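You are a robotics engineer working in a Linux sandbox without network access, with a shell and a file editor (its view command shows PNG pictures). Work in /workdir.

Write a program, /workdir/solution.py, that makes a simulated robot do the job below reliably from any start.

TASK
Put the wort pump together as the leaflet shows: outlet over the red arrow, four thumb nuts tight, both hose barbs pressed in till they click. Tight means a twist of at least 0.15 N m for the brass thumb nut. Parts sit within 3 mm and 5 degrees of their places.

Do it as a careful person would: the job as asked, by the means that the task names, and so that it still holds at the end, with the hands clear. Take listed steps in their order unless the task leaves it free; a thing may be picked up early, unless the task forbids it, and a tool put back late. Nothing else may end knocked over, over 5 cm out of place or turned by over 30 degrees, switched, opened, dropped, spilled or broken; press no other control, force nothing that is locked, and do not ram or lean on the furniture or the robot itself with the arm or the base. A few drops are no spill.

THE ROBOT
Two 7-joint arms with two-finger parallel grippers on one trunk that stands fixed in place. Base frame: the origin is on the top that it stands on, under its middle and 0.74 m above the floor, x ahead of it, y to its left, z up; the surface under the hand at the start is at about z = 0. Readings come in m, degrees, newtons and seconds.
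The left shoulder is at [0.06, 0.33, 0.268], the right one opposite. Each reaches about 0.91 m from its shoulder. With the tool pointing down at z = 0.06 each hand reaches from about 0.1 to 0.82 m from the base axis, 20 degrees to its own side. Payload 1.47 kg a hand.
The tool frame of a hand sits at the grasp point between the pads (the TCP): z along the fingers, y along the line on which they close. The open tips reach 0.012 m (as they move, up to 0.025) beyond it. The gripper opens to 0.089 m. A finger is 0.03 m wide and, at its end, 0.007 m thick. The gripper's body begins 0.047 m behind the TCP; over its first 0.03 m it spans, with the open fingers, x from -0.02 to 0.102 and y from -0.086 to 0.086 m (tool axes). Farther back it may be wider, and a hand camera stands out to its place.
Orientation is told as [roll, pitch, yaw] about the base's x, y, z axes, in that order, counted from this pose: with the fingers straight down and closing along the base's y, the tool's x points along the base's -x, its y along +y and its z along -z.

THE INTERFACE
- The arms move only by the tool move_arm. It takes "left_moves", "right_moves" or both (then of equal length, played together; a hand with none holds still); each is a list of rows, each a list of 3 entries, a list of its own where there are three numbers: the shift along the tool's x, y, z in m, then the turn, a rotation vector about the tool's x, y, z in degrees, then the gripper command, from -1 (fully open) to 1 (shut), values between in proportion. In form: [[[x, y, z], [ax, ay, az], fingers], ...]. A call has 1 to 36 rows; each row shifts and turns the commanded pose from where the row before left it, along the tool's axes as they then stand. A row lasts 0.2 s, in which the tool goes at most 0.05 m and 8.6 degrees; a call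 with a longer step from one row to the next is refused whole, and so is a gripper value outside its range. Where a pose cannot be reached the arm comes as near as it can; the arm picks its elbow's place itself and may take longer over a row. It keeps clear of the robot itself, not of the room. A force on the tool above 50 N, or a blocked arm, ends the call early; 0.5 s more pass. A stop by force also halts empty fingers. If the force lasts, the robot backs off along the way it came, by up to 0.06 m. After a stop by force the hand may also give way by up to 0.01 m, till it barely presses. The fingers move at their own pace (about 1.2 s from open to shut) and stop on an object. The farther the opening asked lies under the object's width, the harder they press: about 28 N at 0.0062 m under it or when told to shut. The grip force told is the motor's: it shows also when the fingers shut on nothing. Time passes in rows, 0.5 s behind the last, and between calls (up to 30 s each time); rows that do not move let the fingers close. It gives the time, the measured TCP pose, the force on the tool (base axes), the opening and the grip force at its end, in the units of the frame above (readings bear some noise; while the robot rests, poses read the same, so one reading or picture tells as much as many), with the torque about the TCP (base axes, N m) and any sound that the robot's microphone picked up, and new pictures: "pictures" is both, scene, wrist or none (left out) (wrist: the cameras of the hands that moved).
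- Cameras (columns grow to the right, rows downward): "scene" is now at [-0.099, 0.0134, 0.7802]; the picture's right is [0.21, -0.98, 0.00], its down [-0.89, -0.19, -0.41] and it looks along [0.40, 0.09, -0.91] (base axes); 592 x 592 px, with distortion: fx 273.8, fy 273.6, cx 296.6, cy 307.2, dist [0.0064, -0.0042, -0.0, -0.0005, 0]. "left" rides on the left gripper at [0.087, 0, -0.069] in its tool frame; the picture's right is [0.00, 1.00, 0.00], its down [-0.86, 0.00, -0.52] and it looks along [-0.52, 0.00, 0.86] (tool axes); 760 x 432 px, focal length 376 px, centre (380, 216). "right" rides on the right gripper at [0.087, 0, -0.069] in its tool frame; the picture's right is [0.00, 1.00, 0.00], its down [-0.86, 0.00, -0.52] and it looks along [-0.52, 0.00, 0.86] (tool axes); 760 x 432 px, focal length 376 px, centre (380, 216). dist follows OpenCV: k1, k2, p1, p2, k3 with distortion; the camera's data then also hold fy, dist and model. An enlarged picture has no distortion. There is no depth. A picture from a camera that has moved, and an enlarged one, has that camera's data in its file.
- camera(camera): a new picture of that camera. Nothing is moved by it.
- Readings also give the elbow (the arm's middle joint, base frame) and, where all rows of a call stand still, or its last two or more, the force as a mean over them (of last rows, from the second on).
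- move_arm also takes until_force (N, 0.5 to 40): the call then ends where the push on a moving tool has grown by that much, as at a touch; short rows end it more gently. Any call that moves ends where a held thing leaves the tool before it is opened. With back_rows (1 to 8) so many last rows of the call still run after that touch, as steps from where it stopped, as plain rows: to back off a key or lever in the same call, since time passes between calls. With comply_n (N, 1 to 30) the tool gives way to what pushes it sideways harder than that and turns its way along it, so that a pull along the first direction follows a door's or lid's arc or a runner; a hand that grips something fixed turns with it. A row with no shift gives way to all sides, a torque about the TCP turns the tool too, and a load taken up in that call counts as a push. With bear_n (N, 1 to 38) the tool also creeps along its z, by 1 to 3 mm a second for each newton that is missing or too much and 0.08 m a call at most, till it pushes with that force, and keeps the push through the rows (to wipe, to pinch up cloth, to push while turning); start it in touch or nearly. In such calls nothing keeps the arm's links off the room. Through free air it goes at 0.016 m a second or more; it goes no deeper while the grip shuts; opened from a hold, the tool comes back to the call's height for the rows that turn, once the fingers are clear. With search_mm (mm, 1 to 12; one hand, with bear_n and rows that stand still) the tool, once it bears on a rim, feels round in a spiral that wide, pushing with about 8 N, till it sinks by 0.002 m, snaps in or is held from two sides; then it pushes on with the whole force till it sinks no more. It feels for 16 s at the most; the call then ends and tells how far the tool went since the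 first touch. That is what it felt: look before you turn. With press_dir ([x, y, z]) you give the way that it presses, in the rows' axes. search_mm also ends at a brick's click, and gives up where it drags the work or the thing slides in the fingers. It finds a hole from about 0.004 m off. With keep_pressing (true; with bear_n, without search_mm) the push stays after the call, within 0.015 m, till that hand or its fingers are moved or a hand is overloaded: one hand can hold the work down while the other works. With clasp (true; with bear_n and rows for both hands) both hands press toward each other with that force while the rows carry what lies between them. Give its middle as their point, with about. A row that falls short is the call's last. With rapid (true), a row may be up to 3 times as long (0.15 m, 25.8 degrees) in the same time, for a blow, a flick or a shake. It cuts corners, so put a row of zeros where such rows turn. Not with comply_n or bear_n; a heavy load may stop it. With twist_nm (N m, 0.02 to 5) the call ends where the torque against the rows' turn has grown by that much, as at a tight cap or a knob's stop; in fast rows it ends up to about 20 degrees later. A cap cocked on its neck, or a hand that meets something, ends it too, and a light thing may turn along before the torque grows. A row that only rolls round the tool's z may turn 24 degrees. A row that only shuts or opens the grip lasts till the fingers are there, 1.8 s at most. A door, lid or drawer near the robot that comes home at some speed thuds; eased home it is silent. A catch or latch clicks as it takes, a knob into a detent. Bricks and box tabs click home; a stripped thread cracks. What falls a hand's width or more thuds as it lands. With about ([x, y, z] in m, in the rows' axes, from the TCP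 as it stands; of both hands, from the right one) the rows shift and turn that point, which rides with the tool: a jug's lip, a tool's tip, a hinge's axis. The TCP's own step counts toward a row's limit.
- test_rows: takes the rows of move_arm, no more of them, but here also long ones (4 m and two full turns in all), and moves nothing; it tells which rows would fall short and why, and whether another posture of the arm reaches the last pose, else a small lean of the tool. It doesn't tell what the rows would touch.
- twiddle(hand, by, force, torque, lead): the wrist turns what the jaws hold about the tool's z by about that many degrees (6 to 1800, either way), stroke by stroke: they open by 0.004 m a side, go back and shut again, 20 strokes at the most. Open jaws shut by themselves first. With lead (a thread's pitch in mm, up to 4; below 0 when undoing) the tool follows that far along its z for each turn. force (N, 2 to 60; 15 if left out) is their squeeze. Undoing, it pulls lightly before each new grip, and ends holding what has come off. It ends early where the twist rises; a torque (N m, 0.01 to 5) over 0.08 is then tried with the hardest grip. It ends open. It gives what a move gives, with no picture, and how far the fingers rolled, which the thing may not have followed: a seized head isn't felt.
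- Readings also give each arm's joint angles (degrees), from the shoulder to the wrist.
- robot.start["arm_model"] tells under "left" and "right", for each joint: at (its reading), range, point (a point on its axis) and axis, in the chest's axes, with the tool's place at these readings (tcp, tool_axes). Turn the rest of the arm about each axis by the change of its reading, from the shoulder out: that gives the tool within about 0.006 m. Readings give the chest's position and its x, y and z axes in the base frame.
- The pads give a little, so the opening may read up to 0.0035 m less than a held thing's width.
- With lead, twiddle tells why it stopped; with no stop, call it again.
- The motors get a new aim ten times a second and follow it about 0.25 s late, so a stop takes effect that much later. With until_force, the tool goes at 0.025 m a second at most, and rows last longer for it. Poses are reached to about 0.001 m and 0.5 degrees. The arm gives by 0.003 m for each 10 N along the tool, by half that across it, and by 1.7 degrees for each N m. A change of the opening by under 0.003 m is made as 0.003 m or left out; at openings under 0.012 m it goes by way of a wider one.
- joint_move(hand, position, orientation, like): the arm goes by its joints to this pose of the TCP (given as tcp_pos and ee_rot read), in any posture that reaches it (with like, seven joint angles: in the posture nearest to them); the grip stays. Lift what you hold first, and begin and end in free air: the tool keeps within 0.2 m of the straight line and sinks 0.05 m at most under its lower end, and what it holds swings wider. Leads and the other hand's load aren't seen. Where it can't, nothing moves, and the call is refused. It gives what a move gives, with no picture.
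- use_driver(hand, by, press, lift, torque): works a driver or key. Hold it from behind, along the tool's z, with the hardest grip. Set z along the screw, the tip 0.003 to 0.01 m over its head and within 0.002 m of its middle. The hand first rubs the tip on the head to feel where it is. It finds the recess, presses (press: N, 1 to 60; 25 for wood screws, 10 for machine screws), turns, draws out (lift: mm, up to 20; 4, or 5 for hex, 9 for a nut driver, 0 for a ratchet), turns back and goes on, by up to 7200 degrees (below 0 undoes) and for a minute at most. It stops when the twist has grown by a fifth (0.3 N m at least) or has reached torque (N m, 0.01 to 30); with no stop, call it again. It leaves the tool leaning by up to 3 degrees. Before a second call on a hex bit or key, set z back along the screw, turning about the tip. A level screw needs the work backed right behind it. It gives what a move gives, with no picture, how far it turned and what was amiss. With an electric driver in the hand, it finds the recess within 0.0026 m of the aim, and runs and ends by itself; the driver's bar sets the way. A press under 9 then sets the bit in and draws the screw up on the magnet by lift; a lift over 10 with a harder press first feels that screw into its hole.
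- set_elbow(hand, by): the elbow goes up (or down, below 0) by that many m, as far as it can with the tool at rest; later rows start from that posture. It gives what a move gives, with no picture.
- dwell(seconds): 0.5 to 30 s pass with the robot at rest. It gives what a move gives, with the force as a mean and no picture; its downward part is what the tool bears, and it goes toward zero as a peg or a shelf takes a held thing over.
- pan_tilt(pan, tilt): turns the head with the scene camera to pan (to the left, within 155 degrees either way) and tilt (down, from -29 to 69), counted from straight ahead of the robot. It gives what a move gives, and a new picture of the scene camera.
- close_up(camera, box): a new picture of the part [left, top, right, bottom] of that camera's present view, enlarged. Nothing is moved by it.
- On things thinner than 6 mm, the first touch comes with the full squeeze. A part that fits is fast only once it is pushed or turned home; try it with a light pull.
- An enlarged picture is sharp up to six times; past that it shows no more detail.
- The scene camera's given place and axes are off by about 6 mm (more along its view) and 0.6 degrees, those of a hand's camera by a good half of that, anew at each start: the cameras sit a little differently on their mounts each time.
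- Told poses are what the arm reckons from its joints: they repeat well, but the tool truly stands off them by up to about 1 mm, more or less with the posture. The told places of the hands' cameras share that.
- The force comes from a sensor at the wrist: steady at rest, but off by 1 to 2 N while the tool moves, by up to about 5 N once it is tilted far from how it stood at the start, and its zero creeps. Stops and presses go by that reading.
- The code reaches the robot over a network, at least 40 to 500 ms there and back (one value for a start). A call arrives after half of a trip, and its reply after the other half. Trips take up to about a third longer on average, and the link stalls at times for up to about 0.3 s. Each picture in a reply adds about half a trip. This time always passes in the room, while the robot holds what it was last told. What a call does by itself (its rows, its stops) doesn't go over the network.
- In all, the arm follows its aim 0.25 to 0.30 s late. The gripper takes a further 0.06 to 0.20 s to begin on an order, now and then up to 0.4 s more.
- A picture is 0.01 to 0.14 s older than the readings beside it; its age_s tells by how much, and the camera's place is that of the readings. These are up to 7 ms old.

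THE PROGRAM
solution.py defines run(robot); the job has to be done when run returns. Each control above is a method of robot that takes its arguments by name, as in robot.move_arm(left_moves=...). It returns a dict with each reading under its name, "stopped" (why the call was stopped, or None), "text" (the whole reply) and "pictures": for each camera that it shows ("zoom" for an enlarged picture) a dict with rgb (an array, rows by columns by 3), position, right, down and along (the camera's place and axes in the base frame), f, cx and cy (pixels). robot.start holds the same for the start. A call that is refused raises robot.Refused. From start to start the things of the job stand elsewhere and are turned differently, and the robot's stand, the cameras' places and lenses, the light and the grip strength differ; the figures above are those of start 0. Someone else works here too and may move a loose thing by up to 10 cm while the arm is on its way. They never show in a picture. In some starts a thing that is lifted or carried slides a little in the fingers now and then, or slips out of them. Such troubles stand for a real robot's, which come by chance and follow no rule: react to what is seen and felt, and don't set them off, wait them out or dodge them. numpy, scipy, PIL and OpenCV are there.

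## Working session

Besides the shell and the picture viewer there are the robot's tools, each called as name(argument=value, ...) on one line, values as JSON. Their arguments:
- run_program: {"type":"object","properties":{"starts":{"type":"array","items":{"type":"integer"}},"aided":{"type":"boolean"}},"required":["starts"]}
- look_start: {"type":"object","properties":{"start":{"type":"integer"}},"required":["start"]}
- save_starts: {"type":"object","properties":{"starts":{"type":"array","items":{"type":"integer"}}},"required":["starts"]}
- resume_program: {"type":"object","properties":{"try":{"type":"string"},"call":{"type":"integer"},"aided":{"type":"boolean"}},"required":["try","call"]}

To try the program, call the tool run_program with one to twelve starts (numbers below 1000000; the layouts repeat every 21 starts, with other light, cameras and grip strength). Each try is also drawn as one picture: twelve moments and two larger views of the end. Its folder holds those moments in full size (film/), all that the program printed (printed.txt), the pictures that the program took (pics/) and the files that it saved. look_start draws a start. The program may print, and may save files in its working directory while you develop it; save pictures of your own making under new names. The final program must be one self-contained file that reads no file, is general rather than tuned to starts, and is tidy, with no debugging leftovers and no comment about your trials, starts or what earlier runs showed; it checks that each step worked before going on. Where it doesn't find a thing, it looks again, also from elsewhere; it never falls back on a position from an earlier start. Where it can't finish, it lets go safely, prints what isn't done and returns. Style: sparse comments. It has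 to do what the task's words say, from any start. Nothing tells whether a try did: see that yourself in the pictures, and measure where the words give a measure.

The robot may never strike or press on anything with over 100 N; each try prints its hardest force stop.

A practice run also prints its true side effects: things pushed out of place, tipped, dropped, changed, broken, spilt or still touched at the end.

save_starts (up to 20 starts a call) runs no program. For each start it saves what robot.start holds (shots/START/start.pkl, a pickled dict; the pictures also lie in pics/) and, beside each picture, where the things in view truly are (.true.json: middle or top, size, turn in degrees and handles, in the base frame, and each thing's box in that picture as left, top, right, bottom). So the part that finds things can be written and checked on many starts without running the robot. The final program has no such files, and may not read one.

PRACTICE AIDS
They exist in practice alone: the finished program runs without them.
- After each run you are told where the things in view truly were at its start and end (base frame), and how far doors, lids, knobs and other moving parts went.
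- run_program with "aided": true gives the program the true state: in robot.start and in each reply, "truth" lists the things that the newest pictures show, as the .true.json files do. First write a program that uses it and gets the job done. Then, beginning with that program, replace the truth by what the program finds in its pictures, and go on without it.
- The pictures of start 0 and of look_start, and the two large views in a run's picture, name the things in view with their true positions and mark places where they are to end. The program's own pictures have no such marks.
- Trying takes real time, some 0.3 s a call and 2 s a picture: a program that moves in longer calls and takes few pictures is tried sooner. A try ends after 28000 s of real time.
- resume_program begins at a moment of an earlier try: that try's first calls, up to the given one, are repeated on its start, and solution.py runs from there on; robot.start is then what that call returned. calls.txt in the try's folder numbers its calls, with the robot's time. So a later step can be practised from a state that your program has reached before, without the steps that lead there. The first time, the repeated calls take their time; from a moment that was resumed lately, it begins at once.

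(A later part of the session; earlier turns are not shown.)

```bash
cd /workdir; wc -l src/*.py; ls runs | tail -15
```

```text
   147 src/10_kin.py
   234 src/20_shapes.py
   172 src/30_space.py
   224 src/40_vision.py
   236 src/45_detect.py
   393 src/50_rig.py
   321 src/60_world.py
   369 src/70_plan.py
   182 src/80_handle.py
   443 src/90_job.py
  2721 total
034_start144
035_start120
035_start139
036_start147
036_start148
036_start149
036_start150
036_start151
036_start152
036_start153
036_start154
036_start155
036_start156
036_start157
036_start158
```

```bash
cd /workdir; cat src/70_plan.py
```

```text
# ---------------------------------------------------------------- choosing a grasp

# kind: width where it is gripped, height of the finger tips on it, least and most height from which it is let go
GRIPS = {
    "housing": (0.058, 0.030, 0.0, 0.0),
    "shaft": (0.008, 0.040, 0.005, 0.006),
    "washer": (0.022, 0.0003, 0.0, 0.038),
    "impeller": (0.040, 0.0095, 0.0, 0.03),
    "seal": (0.0087, 0.0022, 0.0, 0.0065),
    "sleeve": (0.014, 0.004, 0.0, 0.018),
    "cover": (0.024, 0.011, 0.0, 0.0),
    "nut": (0.0224, 0.005, 0.0, 0.001),
    "red barb": (0.022, 0.0135, 0.0, 0.005),
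    "blue barb": (0.022, 0.0135, 0.0, 0.005),
}
PAD = 0.015
SEAL_WALL, SEAL_RIM, SHAFT_TIP, STUD_TIP = 0.0246, 0.027, 0.117, 0.131
PICK_BACK, SEAT_RISE = 0.05, 0.075
PICK_PLAY, SEAT_PLAY = 0.010, 0.005
NUT_OPEN, NUT_TIPS = 0.031, 0.127
BARB_ENDS = [(0.013, 0.036), (0.013, 0.006)]
NIP_OPEN, NIP_TIPS = 0.02, 0.1128

# lean of the tool, place of the pads' lowest corner beside the part's axis, cost
USUAL_LEANS = [(lean, max(PAD - 0.0004 * abs(lean), 0.004) * np.cos(np.radians(lean)), 0.012 * abs(lean))
               for lean in (0, 12, -12, 25, -25, 40, 47, 55, 70)]
AWKWARD_LEANS = [(lean, beside, 0.3 + 0.005 * abs(lean) + 10 * abs(beside - PAD))
                 for lean, beside in product(range(-32, 57, 8), (0.004, 0.01, 0.016, 0.021, 0.026))
                 if beside * np.tan(np.radians(abs(lean))) < 0.0076]
NUDGING_LEANS = [(0, PAD), *product((0, 20, -20, 40, -36, 55, 64), (0.002, -0.002, -0.007))]
NUDGE, NUDGE_RISE = 0.045, 0.015


@dataclass
class Hold:
    """How a part sits in the jaws: its frame in the tool's."""
    T: np.ndarray
    width: float
    cost: float = 0.0
    failures: int = 0

    @property
    def lean(self):
        return float(np.degrees(np.arccos(np.clip(-self.T[2, 2], -1, 1))))


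@dataclass
class Way:
    """A way for a hand to come down on a part, or with one."""
    hand: Hand
    hold: Hold
    tool: np.ndarray
    postures: np.ndarray
    merit: float
    drop: float = 0.0


def tool_over(yaw, lean, width, beside, height):
    """A tool frame whose pads have their lowest corner at this height and this far beside the z axis."""
    R, side = tool_axes(yaw, lean), 1 if lean >= 0 else -1
    return frame(R, yawed(yaw) @ (side * beside, 0, height) - R @ (-side * PAD, 0, tip_reach(width)))


def upright_holds(part, leans=USUAL_LEANS):
    """Holds from the part's top, with the finger tips as low as its thin rim needs and the ground allows."""
    width, tips = GRIPS[part.kind][:2]
    thin = part.kind in ("washer", "impeller")
    on_pedestal = part.kind == "washer" and abs(part.T[2, 3] - LOOKS["washer"][3]) < 0.002
    ground = -0.005 if on_pedestal else 0.0003 if part.kind == "washer" else 0.0018
    yaws = {"housing": (0, 15, -15, 180, 165, 195), "cover": (0, 22, 45, 68)}.get(part.kind, (0,))
    for lean, beside, cost in leans + [(0, PAD + side, 0.35) for side in (0.009, -0.009) if width < 0.03]:
        beside = min(beside, 0.006) if thin and lean else beside
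        corner = tips - thin * beside * np.tan(np.radians(abs(lean)))
        cost += 150 * max(ground - corner, 0) * (part.kind == "washer")
        for yaw in yaws:
            tool = tool_over(yaw, lean, width, beside, max(corner, ground))
            if part.kind != "seal":
                yield Hold(inverse(tool), width, cost)
            elif cost == 0:
                yield from (Hold(inverse(shifted(tool, (0, side, 0))), width) for side in (SEAL_WALL, -SEAL_WALL))


def lying_holds(part):
    """Holds across a part that lies on its side, and from end to end."""
    width, tips = GRIPS[part.kind][:2]
    radius, length = LOOKS[part.kind][4], part.shape.height
    rest = frame(ON_SIDE, radius * UP)
    for yaw, lean, cost in [(0, a, 0.008 * abs(a - 55)) for a in (55, 45, 65, 30, 15, 0, -12)] + [
            (180, a, 0.46 + 0.02 * abs(a)) for a in (0, -12, 15, 30, 50)]:
        slope = np.radians(abs(lean) + 0.01)
        gentle = min(2 * PAD * np.cos(slope), (radius - 0.002) / np.tan(slope))
        toward_foot = gentle if (yaw == 0) == (lean >= 0) else (radius - 0.002) * np.tan(slope)
        for slide in (0, 0.004, -0.01):
            tool = shifted(tool_over(yaw, lean, width, 0, 0.002), (tips + slide + toward_foot, 0, 0))
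            yield Hold(inverse(tool) @ rest, width, cost + 30 * abs(slide))
    for yaw in (90, -90):
        for lean, beside in [(a, PAD - 0.00028 * abs(a)) for a in (0, -12, 15, 30, 50)] + [(0, 0.004), (0, 0.026)]:
            tool = shifted(tool_over(yaw, lean, length, beside, 0.002), (length / 2, 0, 0))
            yield Hold(inverse(tool) @ rest, length, 0.8 + 0.2 * (beside != PAD))


def slanting_holds(part):
    """Holds across a round part, from whatever side of it is up."""
    width, tips = GRIPS[part.kind][:2]
    grip = UP * (part.shape.height / 2 if part.kind == "shaft" else tips + 0.005)
    for lean in [a for a in range(-165, 181, 15) if abs(abs(a) - part.tilt) < 62]:
        R = tool_axes(0, lean)
        for beside in (0, 0.009, -0.009):
            tool = frame(R, grip - R @ (beside, 0, tip_reach(width) - 0.005))
            yield Hold(inverse(tool), width, 0.6 + 0.004 * abs(abs(lean) - part.tilt) + 10 * abs(beside))


def inverted_holds(part):
    """Holds on a nut that stands on its head. Those that lean far can lay it on its side."""
    width, rest = GRIPS[part.kind][0], frame(UPSIDE_DOWN, part.shape.height * UP)
    for lean, beside in ((62, -0.0005), (55, 0.0005), (-25, 0.004), (-33, 0.002), (0, PAD), (0, 0.004), (0, 0.026),
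                         (12, 0.022), (-12, 0.022), (25, 0.012)):
        yield Hold(inverse(tool_over(0, lean, width, beside, 0.0015)) @ rest, width)


def sideways_holds(part):
    """Holds on a round part that does not stand, by any stretch of it and from any side."""
    width, tips = GRIPS[part.kind][:2]
    stretches = [(width, tips + 0.005)] + BARB_ENDS * ("barb" in part.kind)
    leans = [lean for lean in range(-174, 180, 12) if abs(abs(lean) - part.tilt) < 64]
    sides = [(width, height, yawed(roll) @ tool_axes(0, lean), abs(roll))
             for (width, height), roll, lean in product(stretches, range(-24, 25, 8), leans)]
    sides += [(part.shape.height, part.shape.height / 2, yawed(roll) @ ON_SIDE.T @ tool_axes(yaw, 0), 20)
              for roll, yaw in product(range(-60, 61, 10), (90, -90))]
    for (width, height, R, cost), beside in product(sides, (0, 0.006, -0.006, 0.0115, -0.0115)):
        tool, balls = frame(R, height * UP - R @ (beside, 0, tip_reach(width) - 0.004)), hand_balls(width + 0.001)
        if gap_to_solids(placed_balls([tool], balls), balls[:, 3], part.shape.solids)[0] > -0.0005:
            yield Hold(inverse(tool), width, 0.005 * cost + 10 * abs(beside))


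def lies_flat(part):
    return abs(part.tilt - 90) < 8 and bool(LOOKS[part.kind][4])


def holds_on(part):
    if part.tilt < 20 or part.kind in ("housing", "cover", "seal", "washer"):
        return list(upright_holds(part))
    if lies_flat(part):
        return list(lying_holds(part))
    if part.kind == "nut" and part.tilt > 165:
        return list(inverted_holds(part))
    return list(slanting_holds(part)) + list(upright_holds(part)) * (part.tilt < 90)


def awkward_holds(part):
    """Holds that only serve to get a part out of a tight place."""
    if part.tilt < 20:
        return upright_holds(part, AWKWARD_LEANS)
    return sideways_holds(part) if LOOKS[part.kind][4] and part.tilt < 150 else []


def spins(kind, T):
    """Frames in which a part looks and rests just as in this one, for jaws that close about level."""
    shape = SHAPES[kind]
    slanted = abs(T[2, 2]) < 0.85 and not shape.symmetry
    frames = [T @ frame(yawed(a)) for a in range(0, 360, 180 if slanted else shape.symmetry or 15)]
    flip = frame(turn((1, 0, 0), 180), UP * shape.height)
    return frames + [F @ flip for F in frames if slanted and kind in REVERSIBLE]


class Planner(World):
    def lift_for(self, part, hold):
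        """How far a part has to rise to come free."""
        if part.bottom > 0.05:
            return max(STUD_TIP + 0.004 - part.bottom, 0.018)
        if part.tilt < 20 and part.kind == "shaft":
            return 0.03
        return 0.006 if part.tilt < 20 and hold.lean > 30 else 0.018

    def ways_to_take(self, hand, part, hold):
        """Ways to take the part with this hold, the best first."""
        tools, lift = np.array([T @ inverse(hold.T) for T in spins(part.kind, part.T)]), self.lift_for(part, hold)
        balls = hand_balls(hold.width + PICK_PLAY, hold.width)
        merits, postures = self.reach(hand, tools, balls, lift, PICK_BACK, part)
        way_out = part.middle + lift * UP - PICK_BACK * np.array([0, 0.4, 0.7, 1])[:, None] * tools[:, None, :3, 2]
        room = gap_to_solids(way_out.reshape(-1, 1, 3), np.array([part.shape.radius]), self.around(part)).reshape(-1, 4)
        merits -= 0.6 * (room.min(1) < np.minimum(room[:, 0], 0) - 0.001) + 9 * (tools[:, 2, 2] > -0.2)
        return [Way(hand, hold, tools[k], postures[k], merits[k] - hold.cost)
                for k in np.argsort(-merits) if merits[k] > -5]

    def takes(self, part, family=holds_on):
        """Each hand's best few ways to take a part, whatever is to become of it."""
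        best, holds = [], list(family(part))
        for hand in self.hands:
            ways = [way for hold in holds for way in self.ways_to_take(hand, part, hold)[:1]]
            best += sorted(ways, key=lambda way: -way.merit)[:3 if part.tilt < 100 else None]
        if family is holds_on and (not best or self.variety > 0.15):
            best += self.takes(part, awkward_holds)
        return best

    def ways_to_put(self, hand, kind, hold, place, least, most):
        """Ways to bring a part with this hold as near above a place as the fingers can go, within these heights."""
        balls = hand_balls(hold.width + SEAT_PLAY, hold.width)
        tools = np.array([shifted(T @ inverse(hold.T), least * UP) for T in spins(kind, place)])
        drops, solids = np.full(len(tools), least), self.solids() + [TABLE]
        while True:
            lacking = 0.0008 - gap_to_solids(placed_balls(tools, balls), balls[:, 3], solids)
            rise = np.minimum(np.maximum(lacking, 0.0005) * (lacking > 0), most - drops)
            if rise.max() < 1e-6:
                break
            tools[:, 2, 3] += rise
            drops += rise
        merits, postures = self.reach(hand, tools, balls, SEAT_RISE - drops.min())
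        merits -= 25 * (drops - drops.min())
        return [Way(hand, hold, tools[k], postures[k], merits[k], drops[k])
                for k in np.argsort(-merits) if np.isfinite(merits[k])]

    def ways_to_seat(self, hand, kind, hold, seat):
        width, _, least, most = GRIPS[kind]
        if hold.width != width or hold.lean > 95:
            return []
        most = min(most, SHAFT_TIP - 0.0015 - seat[2, 3]) if kind == "washer" else most
        return self.ways_to_put(hand, kind, hold, self.motor.T @ seat, least, most)

    def direct_plan(self, part, seat, known):
        """The best way to take a part so that the same hand can seat it; known keeps the ways to seat it."""
        best = None
        for hold in sorted(holds_on(part), key=lambda hold: hold.cost):
            for hand in self.hands if best is None or best.merit < 1.7 - hold.cost else []:
                key = hand.name, hold.T.round(4).tobytes()
                ways = self.ways_to_take(hand, part, hold) if known.get(key, True) else []
                if ways and key not in known:
                    with self.without(part):
                        known[key] = self.ways_to_seat(hand, part.kind, hold, seat)
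                if ways and known[key]:
                    ways[0].merit += known[key][0].merit - 0.15 * (not hand.calibrated)
                    best = ways[0] if best is None or ways[0].merit > best.merit else best
        return best

    def free_spots(self, part):
        """Places on the bench with room for the part, well apart, the handiest for both arms first."""
        spots = self.spots[~self.unseen] * (1, 1, 0)
        room = gap_to_solids(spots[:, None] + 0.01 * UP, np.zeros(1), self.solids())
        reaches = np.array([np.linalg.norm(spots - hand.arm.base, axis=1) for hand in self.hands])
        inner = np.abs(apply(inverse(self.bench), spots)[:, :2] + (BENCH[0] / 2, 0)) < np.array(BENCH) / 2 - 0.08
        merit = (3 * np.minimum(room, 0.08) - np.abs(reaches - 0.45).max(0)
                 - 0.5 * np.linalg.norm(spots - self.motor.T[:3, 3], axis=1) - 4 * np.maximum(0.2 - spots[:, 0], 0))
        chosen = []
        for k in np.argsort(-merit):
            if (len(chosen) < 12 and inner[k].all() and room[k] > 1.8 * part.shape.radius + 0.02
                    and all(np.linalg.norm(spots[k] - spot) > 0.07 for spot in chosen)):
                chosen.append(spots[k])
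        return chosen

    def layovers(self, part, spot, as_it_lay=False):
        """Frames in which the part can be set down on a spot. One that is upside down is laid on its side first."""
        R, yaws = np.eye(3), part.shape.symmetry
        if as_it_lay:
            R, yaws = part.T[:3, :3], 360
        elif part.kind == "shaft" or "barb" in part.kind or part.tilt > 75 and part.kind in ("nut", "sleeve"):
            R, yaws = ON_SIDE, 360
        elif part.kind == "impeller" and part.tilt > 100:
            R, yaws = turn((0, 1, 0), 87), 360
        middle = spot - UP * Part(part.kind, posed(part.kind, R, np.zeros(3))).bottom
        return [posed(part.kind, yawed(yaw) @ R, middle) for yaw in range(0, max(yaws, 1), 45)]

    def relay_plan(self, part, seat, known):
        """A way to take a part, and a place to set it down from which it can be seated."""
        takes, best = self.takes(part), None
        with self.without(part):
            for tried, spot in enumerate(self.free_spots(part) if takes else []):
                for place in self.layovers(part, spot):
                    puts = [(way.merit + put.merit, way) for way in takes
                            for put in self.ways_to_put(way.hand, part.kind, way.hold, place, 0.0, 0.007)[:1]]
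                    onward = self.direct_plan(Part(part.kind, place), seat, known) if puts else None
                    if onward:
                        merit, way = max(puts, key=lambda put: put[0])
                        if best is None or merit + onward.merit > best[0]:
                            best = merit + onward.merit, way, place
                if best and tried:
                    break
        return best and best[1:]

    def clearing_plan(self, part):
        """What to move so that the hands have more room at this part, be it the part itself, and a way to take that."""
        others = [other for other in self.parts if other.seat is None and other not in (part, self.board)]
        moved, ways = part, self.takes(part)
        for other in [] if ways else sorted(others, key=lambda other: np.linalg.norm(other.middle - part.middle))[:3]:
            with self.without(other):
                freed = not ways and self.takes(part)
            if freed:
                moved, ways = other, self.takes(other)
        return moved, max(ways, key=lambda way: way.merit, default=None)

    def nudging_plan(self, part):
        """A way to set the shut fingers down beside a part, and a push from there towards more room."""
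        balls, options = hand_balls(0), []
        corners = np.vstack([solid.corners() for solid in part.solids()])
        heights = np.linspace(part.bottom + 0.003, max(corners[:, 2].max() - 0.004, part.bottom + 0.003), 3)
        stances = list(product((90, -90, 0, 180), NUDGING_LEANS, heights))
        costs = np.array([0.25 * (side % 180 == 0) + 30 * height for side, _, height in stances])
        solids = self.around(part) + self.room + CAMERA_MAST
        near = np.array([yawed(a) @ (r, 0, 0.5 * r) for a in range(0, 360, 15) for r in (0.02, 0.04, 0.06, 0.1)])
        for towards in range(0, 360, 10):
            push = yawed(towards) @ (NUDGE, 0, 0)
            path = part.middle + np.linspace(0, 1, 6)[:, None] * push
            room = gap_to_solids(path[:, None], np.zeros(1), solids)
            before, after = (np.mean(gap_to_solids(at + near[:, None], np.zeros(1), solids) > 0) for at in path[::5])
            if room.min() < min(room[0], part.shape.radius) - 0.003 or not on_bench(self.bench, path[-1] + 2 * push):
                continue
            along = (corners - part.middle) @ unit(push)
            starts = {height: part.middle * (1, 1, 0) + unit(push) * (along[corners[:, 2] > height].min() - 0.018)
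                      for height in heights}
            tools = np.array([shifted(tool_over(towards + side, lean, 0, beside, height), starts[height])
                              for side, (lean, beside), height in stances])
            for hand in self.hands:
                merits, postures = self.reach(hand, tools, balls, NUDGE_RISE, PICK_BACK, part)
                best = np.argsort(costs - merits)[:min(16, np.isfinite(merits).sum())]
                with self.without(part):
                    onward = [self.reach(hand, frame(p=share * push) @ tools[best], balls, NUDGE_RISE, PICK_BACK)[0]
                              for share in (0.5, 1) if len(best)]
                merits[best] += np.sum(onward, 0) / 2 - costs[best] + 20 * min(room[-1], 0.05) + 8 * (after - before)
                options += [(Way(hand, None, tools[k], postures[k], merits[k]), push)
                            for k in best if np.isfinite(merits[k])]
        return max(options, key=lambda option: option[0].merit, default=(None, None))

    def ways_from_above(self, hand, point, balls, width, lean=0):
        """Ways to bring the finger tips straight down to a point."""
        tools = [shifted(tool_over(yaw, lean, width, 0 if lean else PAD, 0), point) for yaw in range(0, 360, 15)]
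        merits, postures = self.reach(hand, tools, balls, SEAT_RISE)
        return [Way(hand, None, tools[k], postures[k], merits[k] - 0.3 * (not hand.calibrated))
                for k in np.flatnonzero(np.isfinite(merits))]

    def screwing_plan(self, nut):
        """The way to a nut from which the hand can roll farthest, with the postures of that roll, 12 degrees apart."""
        balls = hand_balls(NUT_OPEN, GRIPS["nut"][0])
        balls[:3, 3] += 0.008 * self.spare
        point = apply(self.motor.T, (*nut.seat[:2, 3], NUT_TIPS))
        options, solids = [], self.solids() + [TABLE]
        for hand in self.hands:
            ways = self.ways_from_above(hand, point, balls, GRIPS["nut"][0])
            sweep, free = [np.array([way.postures[1] for way in ways])], []
            for roll in range(12, 265, 12) if ways else ():
                q, reached = hand.arm.solve(np.array([way.tool for way in ways]) @ frame(yawed(roll)), sweep[-1])
                links, fingers, slack = self.leeway(hand, q, balls, solids)
                sweep.append(q)
                free.append(reached & (links > 0.008 + 0.007 * self.spare) & (fingers > 0) & (slack > 10))
            for k, way in enumerate(ways):
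                steps = np.cumprod(np.array(free)[:, k]).sum() // 2 * 2
                way.postures = np.vstack([way.postures[0], np.array(sweep)[:steps + 1, k]])
                options += [(way.merit + 0.06 * steps, way, 12 * steps)] * int(steps >= 4)
        if not options:
            raise Setback("no room to turn the nut")
        return max(options, key=lambda option: option[0])[1:]

    def nipping_plan(self, lean):
        """The way to the shaft's tip on which the jaws close along its lean."""
        point, width = apply(self.motor.T, (0, 0, NIP_TIPS)), GRIPS["shaft"][0]
        ways = [way for hand in self.hands
                for way in self.ways_from_above(hand, point, hand_balls(NIP_OPEN, width), width)]
        if not ways:
            raise Setback("no way to the shaft's tip")
        return max(ways, key=lambda way: way.merit + abs(way.tool[:3, 1] @ unit(lean)))

    def pressing_plan(self, part, aside=0):
        point = apply(part.T, (0, 0, part.shape.height + 0.005)) + aside
        for leans in ((0,), (10, -10), (20, -20), (30, -30)):
            ways = [way for hand in self.hands for lean in leans
                    for way in self.ways_from_above(hand, point, hand_balls(0), 0, lean)]
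            if ways:
                return max(ways, key=lambda way: way.merit)
        raise Setback(f"no way to press on the {part.kind}")
```

```bash
cd /workdir; cat src/80_handle.py
```

```text
# ---------------------------------------------------------------- taking and placing

def nearest_turn(kind, place, hold, tool):
    """The tool frame nearest to this one that puts the held part in its place."""
    now = inverse(place) @ tool @ hold.T
    yaw = np.degrees(np.arctan2(now[1, 0] - now[0, 1], now[0, 0] + now[1, 1]))
    symmetry = SHAPES[kind].symmetry
    yaw = symmetry * round(yaw / symmetry) if symmetry else yaw
    return place @ frame(yawed(yaw)) @ inverse(hold.T)


def likeliest_shift(shift, ray, radius):
    """One picture tells depth poorly: put a seen shift, along its line of sight, where it is likeliest."""
    depth = shift @ ray
    across = shift - depth * ray
    slid = np.linalg.norm(across) > (0.0013 if across[2] < 0 else 0.0026)
    weights = np.array([1, 1, 0.04 if slid else 1]) / 0.0007 ** 2
    trust = (radius / 2e-5) ** 2
    depth = (trust * depth - weights @ (across * ray)) / (trust + weights @ ray ** 2)
    return (across + depth * ray) * (1 if slid else 0.6)


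class Handler(Planner):
    def measure(self, hand, part):
        """Find a loose part closely, in an enlarged picture."""
        shape = part.shape
        view = self.look(hand, part.middle, 1.3 * shape.size + 0.016).behind(self.around(part))
        T = align(view, shape, part.T, 0.008)[1]
        if shape.symmetry == 360:
            mask = colour_masks(view)[LOOKS[part.kind][0]][0]
            trials = [align(view, shape, T @ frame(yawed(yaw)), 0.003) for yaw in range(0, 360, 90)]
            T = max(trials, key=lambda trial: trial[0] * overlap(view, Part(part.kind, trial[1]), mask) ** 2)[1]
        share, T = fit(view, shape, T, yaw_spread(shape, T), reach=0.002)
        dbg("measure", part.kind, round(share, 2), T[:3, 3].round(4), round(heading(T[:3, 0]), 1))
        keep(view, shape, T, "measure")
        if share < 0.35:
            part.score, part.doubtful = 0.5 * part.score, True
            raise Setback(f"the {part.kind} does not look as it should")
        part.T, part.located = T, True

    def take(self, part, way):
        hand, hold, kind, middle = way.hand, way.hold, part.kind, part.middle
        self.travel(hand, way.postures[0], way.postures[1:])
        self.note(self.look(hand), hand)
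        if part not in self.parts or part.kind != kind or np.linalg.norm(part.middle - middle) > 0.03:
            raise Setback(f"the {kind} is no longer there")
        self.line(hand, opening=hold.width + PICK_PLAY)
        self.measure(hand, part)
        ways = [w for w in self.ways_to_take(hand, part, hold) if angle_between(w.tool, way.tool) < 20]
        if not ways:
            raise Setback(f"the {part.kind} lies otherwise than it seemed")
        tool = min(ways, key=lambda w: angle_between(w.tool, way.tool)).tool
        above = shifted(tool, self.lift_for(part, hold) * UP)
        self.line(hand, above @ frame(p=(0, 0, -0.6 * PICK_BACK)))
        part.doubtful = True
        try:
            self.glide(hand, above, 0.005)
            self.glide(hand, shifted(tool, -0.0008 * UP * (part.kind == "washer")), 0.004, touch=0.002)
            self.grip(hand, part, hold)
            stopped = self.line(hand, above, step=0.006, until_force=14)["stopped"]
            self.check_load(hand)
            if stopped and "force" in stopped:
                hand.load = hand.hold = None
                self.parts.append(part)
                raise Setback(f"the {part.kind} does not come free")
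        finally:
            if not hand.load:
                self.line(hand, opening=hold.width + PICK_PLAY)
                self.line(hand, above, step=0.008)
            self.line(hand, above @ frame(p=(0, 0, -PICK_BACK)), step=0.015)
        self.check_load(hand)

    def nudge(self, part, way, push):
        """Push a part out of a corner with the shut fingers."""
        hand = way.hand
        self.line(hand, opening=0)
        self.travel(hand, way.postures[0], way.postures[1:])
        part.doubtful = True
        self.fallen.add(part.kind)
        try:
            self.glide(hand, shifted(way.tool, NUDGE_RISE * UP), 0.005)
            self.glide(hand, way.tool, 0.004, touch=0.004)
            self.line(hand, shifted(way.tool, push), step=0.004, until_force=5)
            part.T = shifted(part.T, 0.8 * (hand.aim - way.tool)[:3, 3])
        finally:
            self.line(hand, shifted(hand.aim, NUDGE_RISE * UP) @ frame(p=(0, 0, -PICK_BACK)), step=0.015)
            self.line(hand, opening=NUT_OPEN)

    def grip(self, hand, part, hold):
        self.line(hand, opening=0)
        if not self.holds(hand, hold.width):
            self.dead_ends.append(hand.aim)
            raise Setback(f"the jaws did not close on the {part.kind}")
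        self.parts.remove(part)
        middle = part.shape.middle
        offset = (apply(inverse(self.pose(hand)), part.middle) - apply(hold.T, middle)) * (1, 0, 1)
        hand.load, hand.hold = part, Hold(shifted(hold.T, offset), hold.width)

    def measure_load(self, hand):
        """Find how the part sits in the jaws, and tell whether it has moved there."""
        shape, tool, middle = hand.load.shape, self.pose(hand), hand.load.shape.middle
        T, axes = tool @ hand.hold.T, tool[:3, :3]
        view = self.look(hand, apply(T, middle), 1.25 * shape.size + 0.014)
        starts = [align(view, shape, nudged(T, np.array([0, 0, 0, 0, tilt, 0]), axes, middle), 0.009, tool[:3, 0])
                  for tilt in (0, 5, -5, 10, -10, 16, -16, 23, -23)]
        spin = 1.5 * bool(shape.symmetry)
        level_share, straight = fit(view, shape, starts[0][1], (0.002, 0.0005, 0.002, 0, 0, spin), axes, 0.002)
        share, tilted = fit(view, shape, max(starts, key=lambda start: start[0])[1],
                            (0.002, 0.0005, 0.002, 0.4, 2.5, spin), axes, 0.002)
        seen = straight if level_share > 0.8 * share else tilted
        shift = apply(seen, middle) - apply(T, middle)
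        likeliest = likeliest_shift(shift, unit(apply(seen, middle) - view.eye), shape.radius)
        dbg("in hand", hand.load.kind, round(level_share, 2), round(share, 2), "shift", (axes.T @ shift * 1000).round(1), (axes.T @ likeliest * 1000).round(1), "turn", *[(axes.T @ Rotation.from_matrix(X[:3, :3] @ T[:3, :3].T).as_rotvec(degrees=True)).round(1) for X in (seen, tilted)])
        keep(view, shape, seen, "load")
        if max(level_share, share) < 0.3:
            self.line(hand)
            self.check_load(hand)
            hand.hold.failures += 1
            raise Setback(f"the {hand.load.kind} does not show in the jaws as it should")
        hand.hold.T = inverse(tool) @ shifted(seen, likeliest - shift)
        return np.linalg.norm(likeliest) > 0.002 or angle_between(seen, T) > 3

    def load_solids(self, hand, margin):
        return Part(hand.load.kind, self.pose(hand) @ hand.hold.T).solids(margin) if hand.load else []

    def pump_in_view(self, hand):
        towards = apply(inverse(self.pose(hand)) @ self.motor.T, (0, 0, 0.11)) - CAMERA_AT
        return unit(towards) @ CAMERA_LOOK > np.cos(np.radians(24))

    def pump_shows(self, hand, tool):
        """The share of the pump's edges that would show past the load from this tool frame."""
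        eye = apply(tool, CAMERA_AT)
        points = apply(self.motor.T, Stack(self.fitted).edges(apply(inverse(self.motor.T), eye))[0])
        ahead = unit(points - eye) @ tool[:3, :3] @ CAMERA_LOOK > np.cos(np.radians(31))
        blockers = finger_solids(tool, hand.hold.width) + Part(hand.load.kind, tool @ hand.hold.T).solids(0.002)
        return (ahead & ~hidden(blockers, eye, points)).mean()

    def peek(self, hand):
        """Find the pump from a little way off, and come back."""
        home = self.joints(hand)
        tools = [shifted(hand.aim, yawed(yaw) @ (far, 0, 0.03)) for yaw in range(0, 360, 30) for far in (0.06, 0.11)]
        merits, postures = self.reach(hand, tools, self.balls(hand))
        shares = np.array([self.pump_shows(hand, tool) for tool in tools])
        merits = np.where(shares > 0.2, merits + 4 * shares, -np.inf)
        if np.isfinite(merits.max()):
            self.travel(hand, postures[np.argmax(merits), 0])
            self.sight_pump(hand)
            self.travel(hand, home)

    def sight_pump(self, hand):
        """Find the pump closely, as this hand reckons places in its present posture."""
        view = self.look(hand, apply(self.motor.T, (0, 0, 0.1)), 0.15).behind(self.load_solids(hand, 0.002))
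        self.move_motor(self.match_pump(view, self.doubt))
        self.doubt = 0.012

    def let_go(self, hand, place):
        """Open the jaws a little and rise clear of the part."""
        part, width, hand.load, hand.hold = Part(hand.load.kind, place, 1.0), hand.hold.width, None, None
        self.line(hand, opening=width + SEAT_PLAY)
        self.rise(hand)
        return part

    def set_down(self, hand, places):
        """Put the held part on the first of these places that the hand can get to."""
        for place in places:
            for way in self.ways_to_put(hand, hand.load.kind, hand.hold, place, 0.0, 0.008)[:1]:
                self.travel(hand, way.postures[0], way.postures[1:])
                self.line(hand, shifted(way.tool, 0.025 * UP), step=0.02)
                self.line(hand, shifted(way.tool, -0.0005 * UP), step=0.0025, until_force=4)
                self.check_load(hand)
                part = self.let_go(hand, place)
                part.doubtful = way.drop > 0.003 or part.tilt > 20 and not lies_flat(part)
                self.fallen.add(part.kind)
                return self.parts.append(part)
        raise Setback(f"no way to set the {hand.load.kind} down")

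    def put_aside(self, hand):
        part = hand.load
        self.set_down(hand, [T for as_it_lay in (False, True) for spot in self.free_spots(part)
                             for T in self.layovers(part, spot, as_it_lay)])
```

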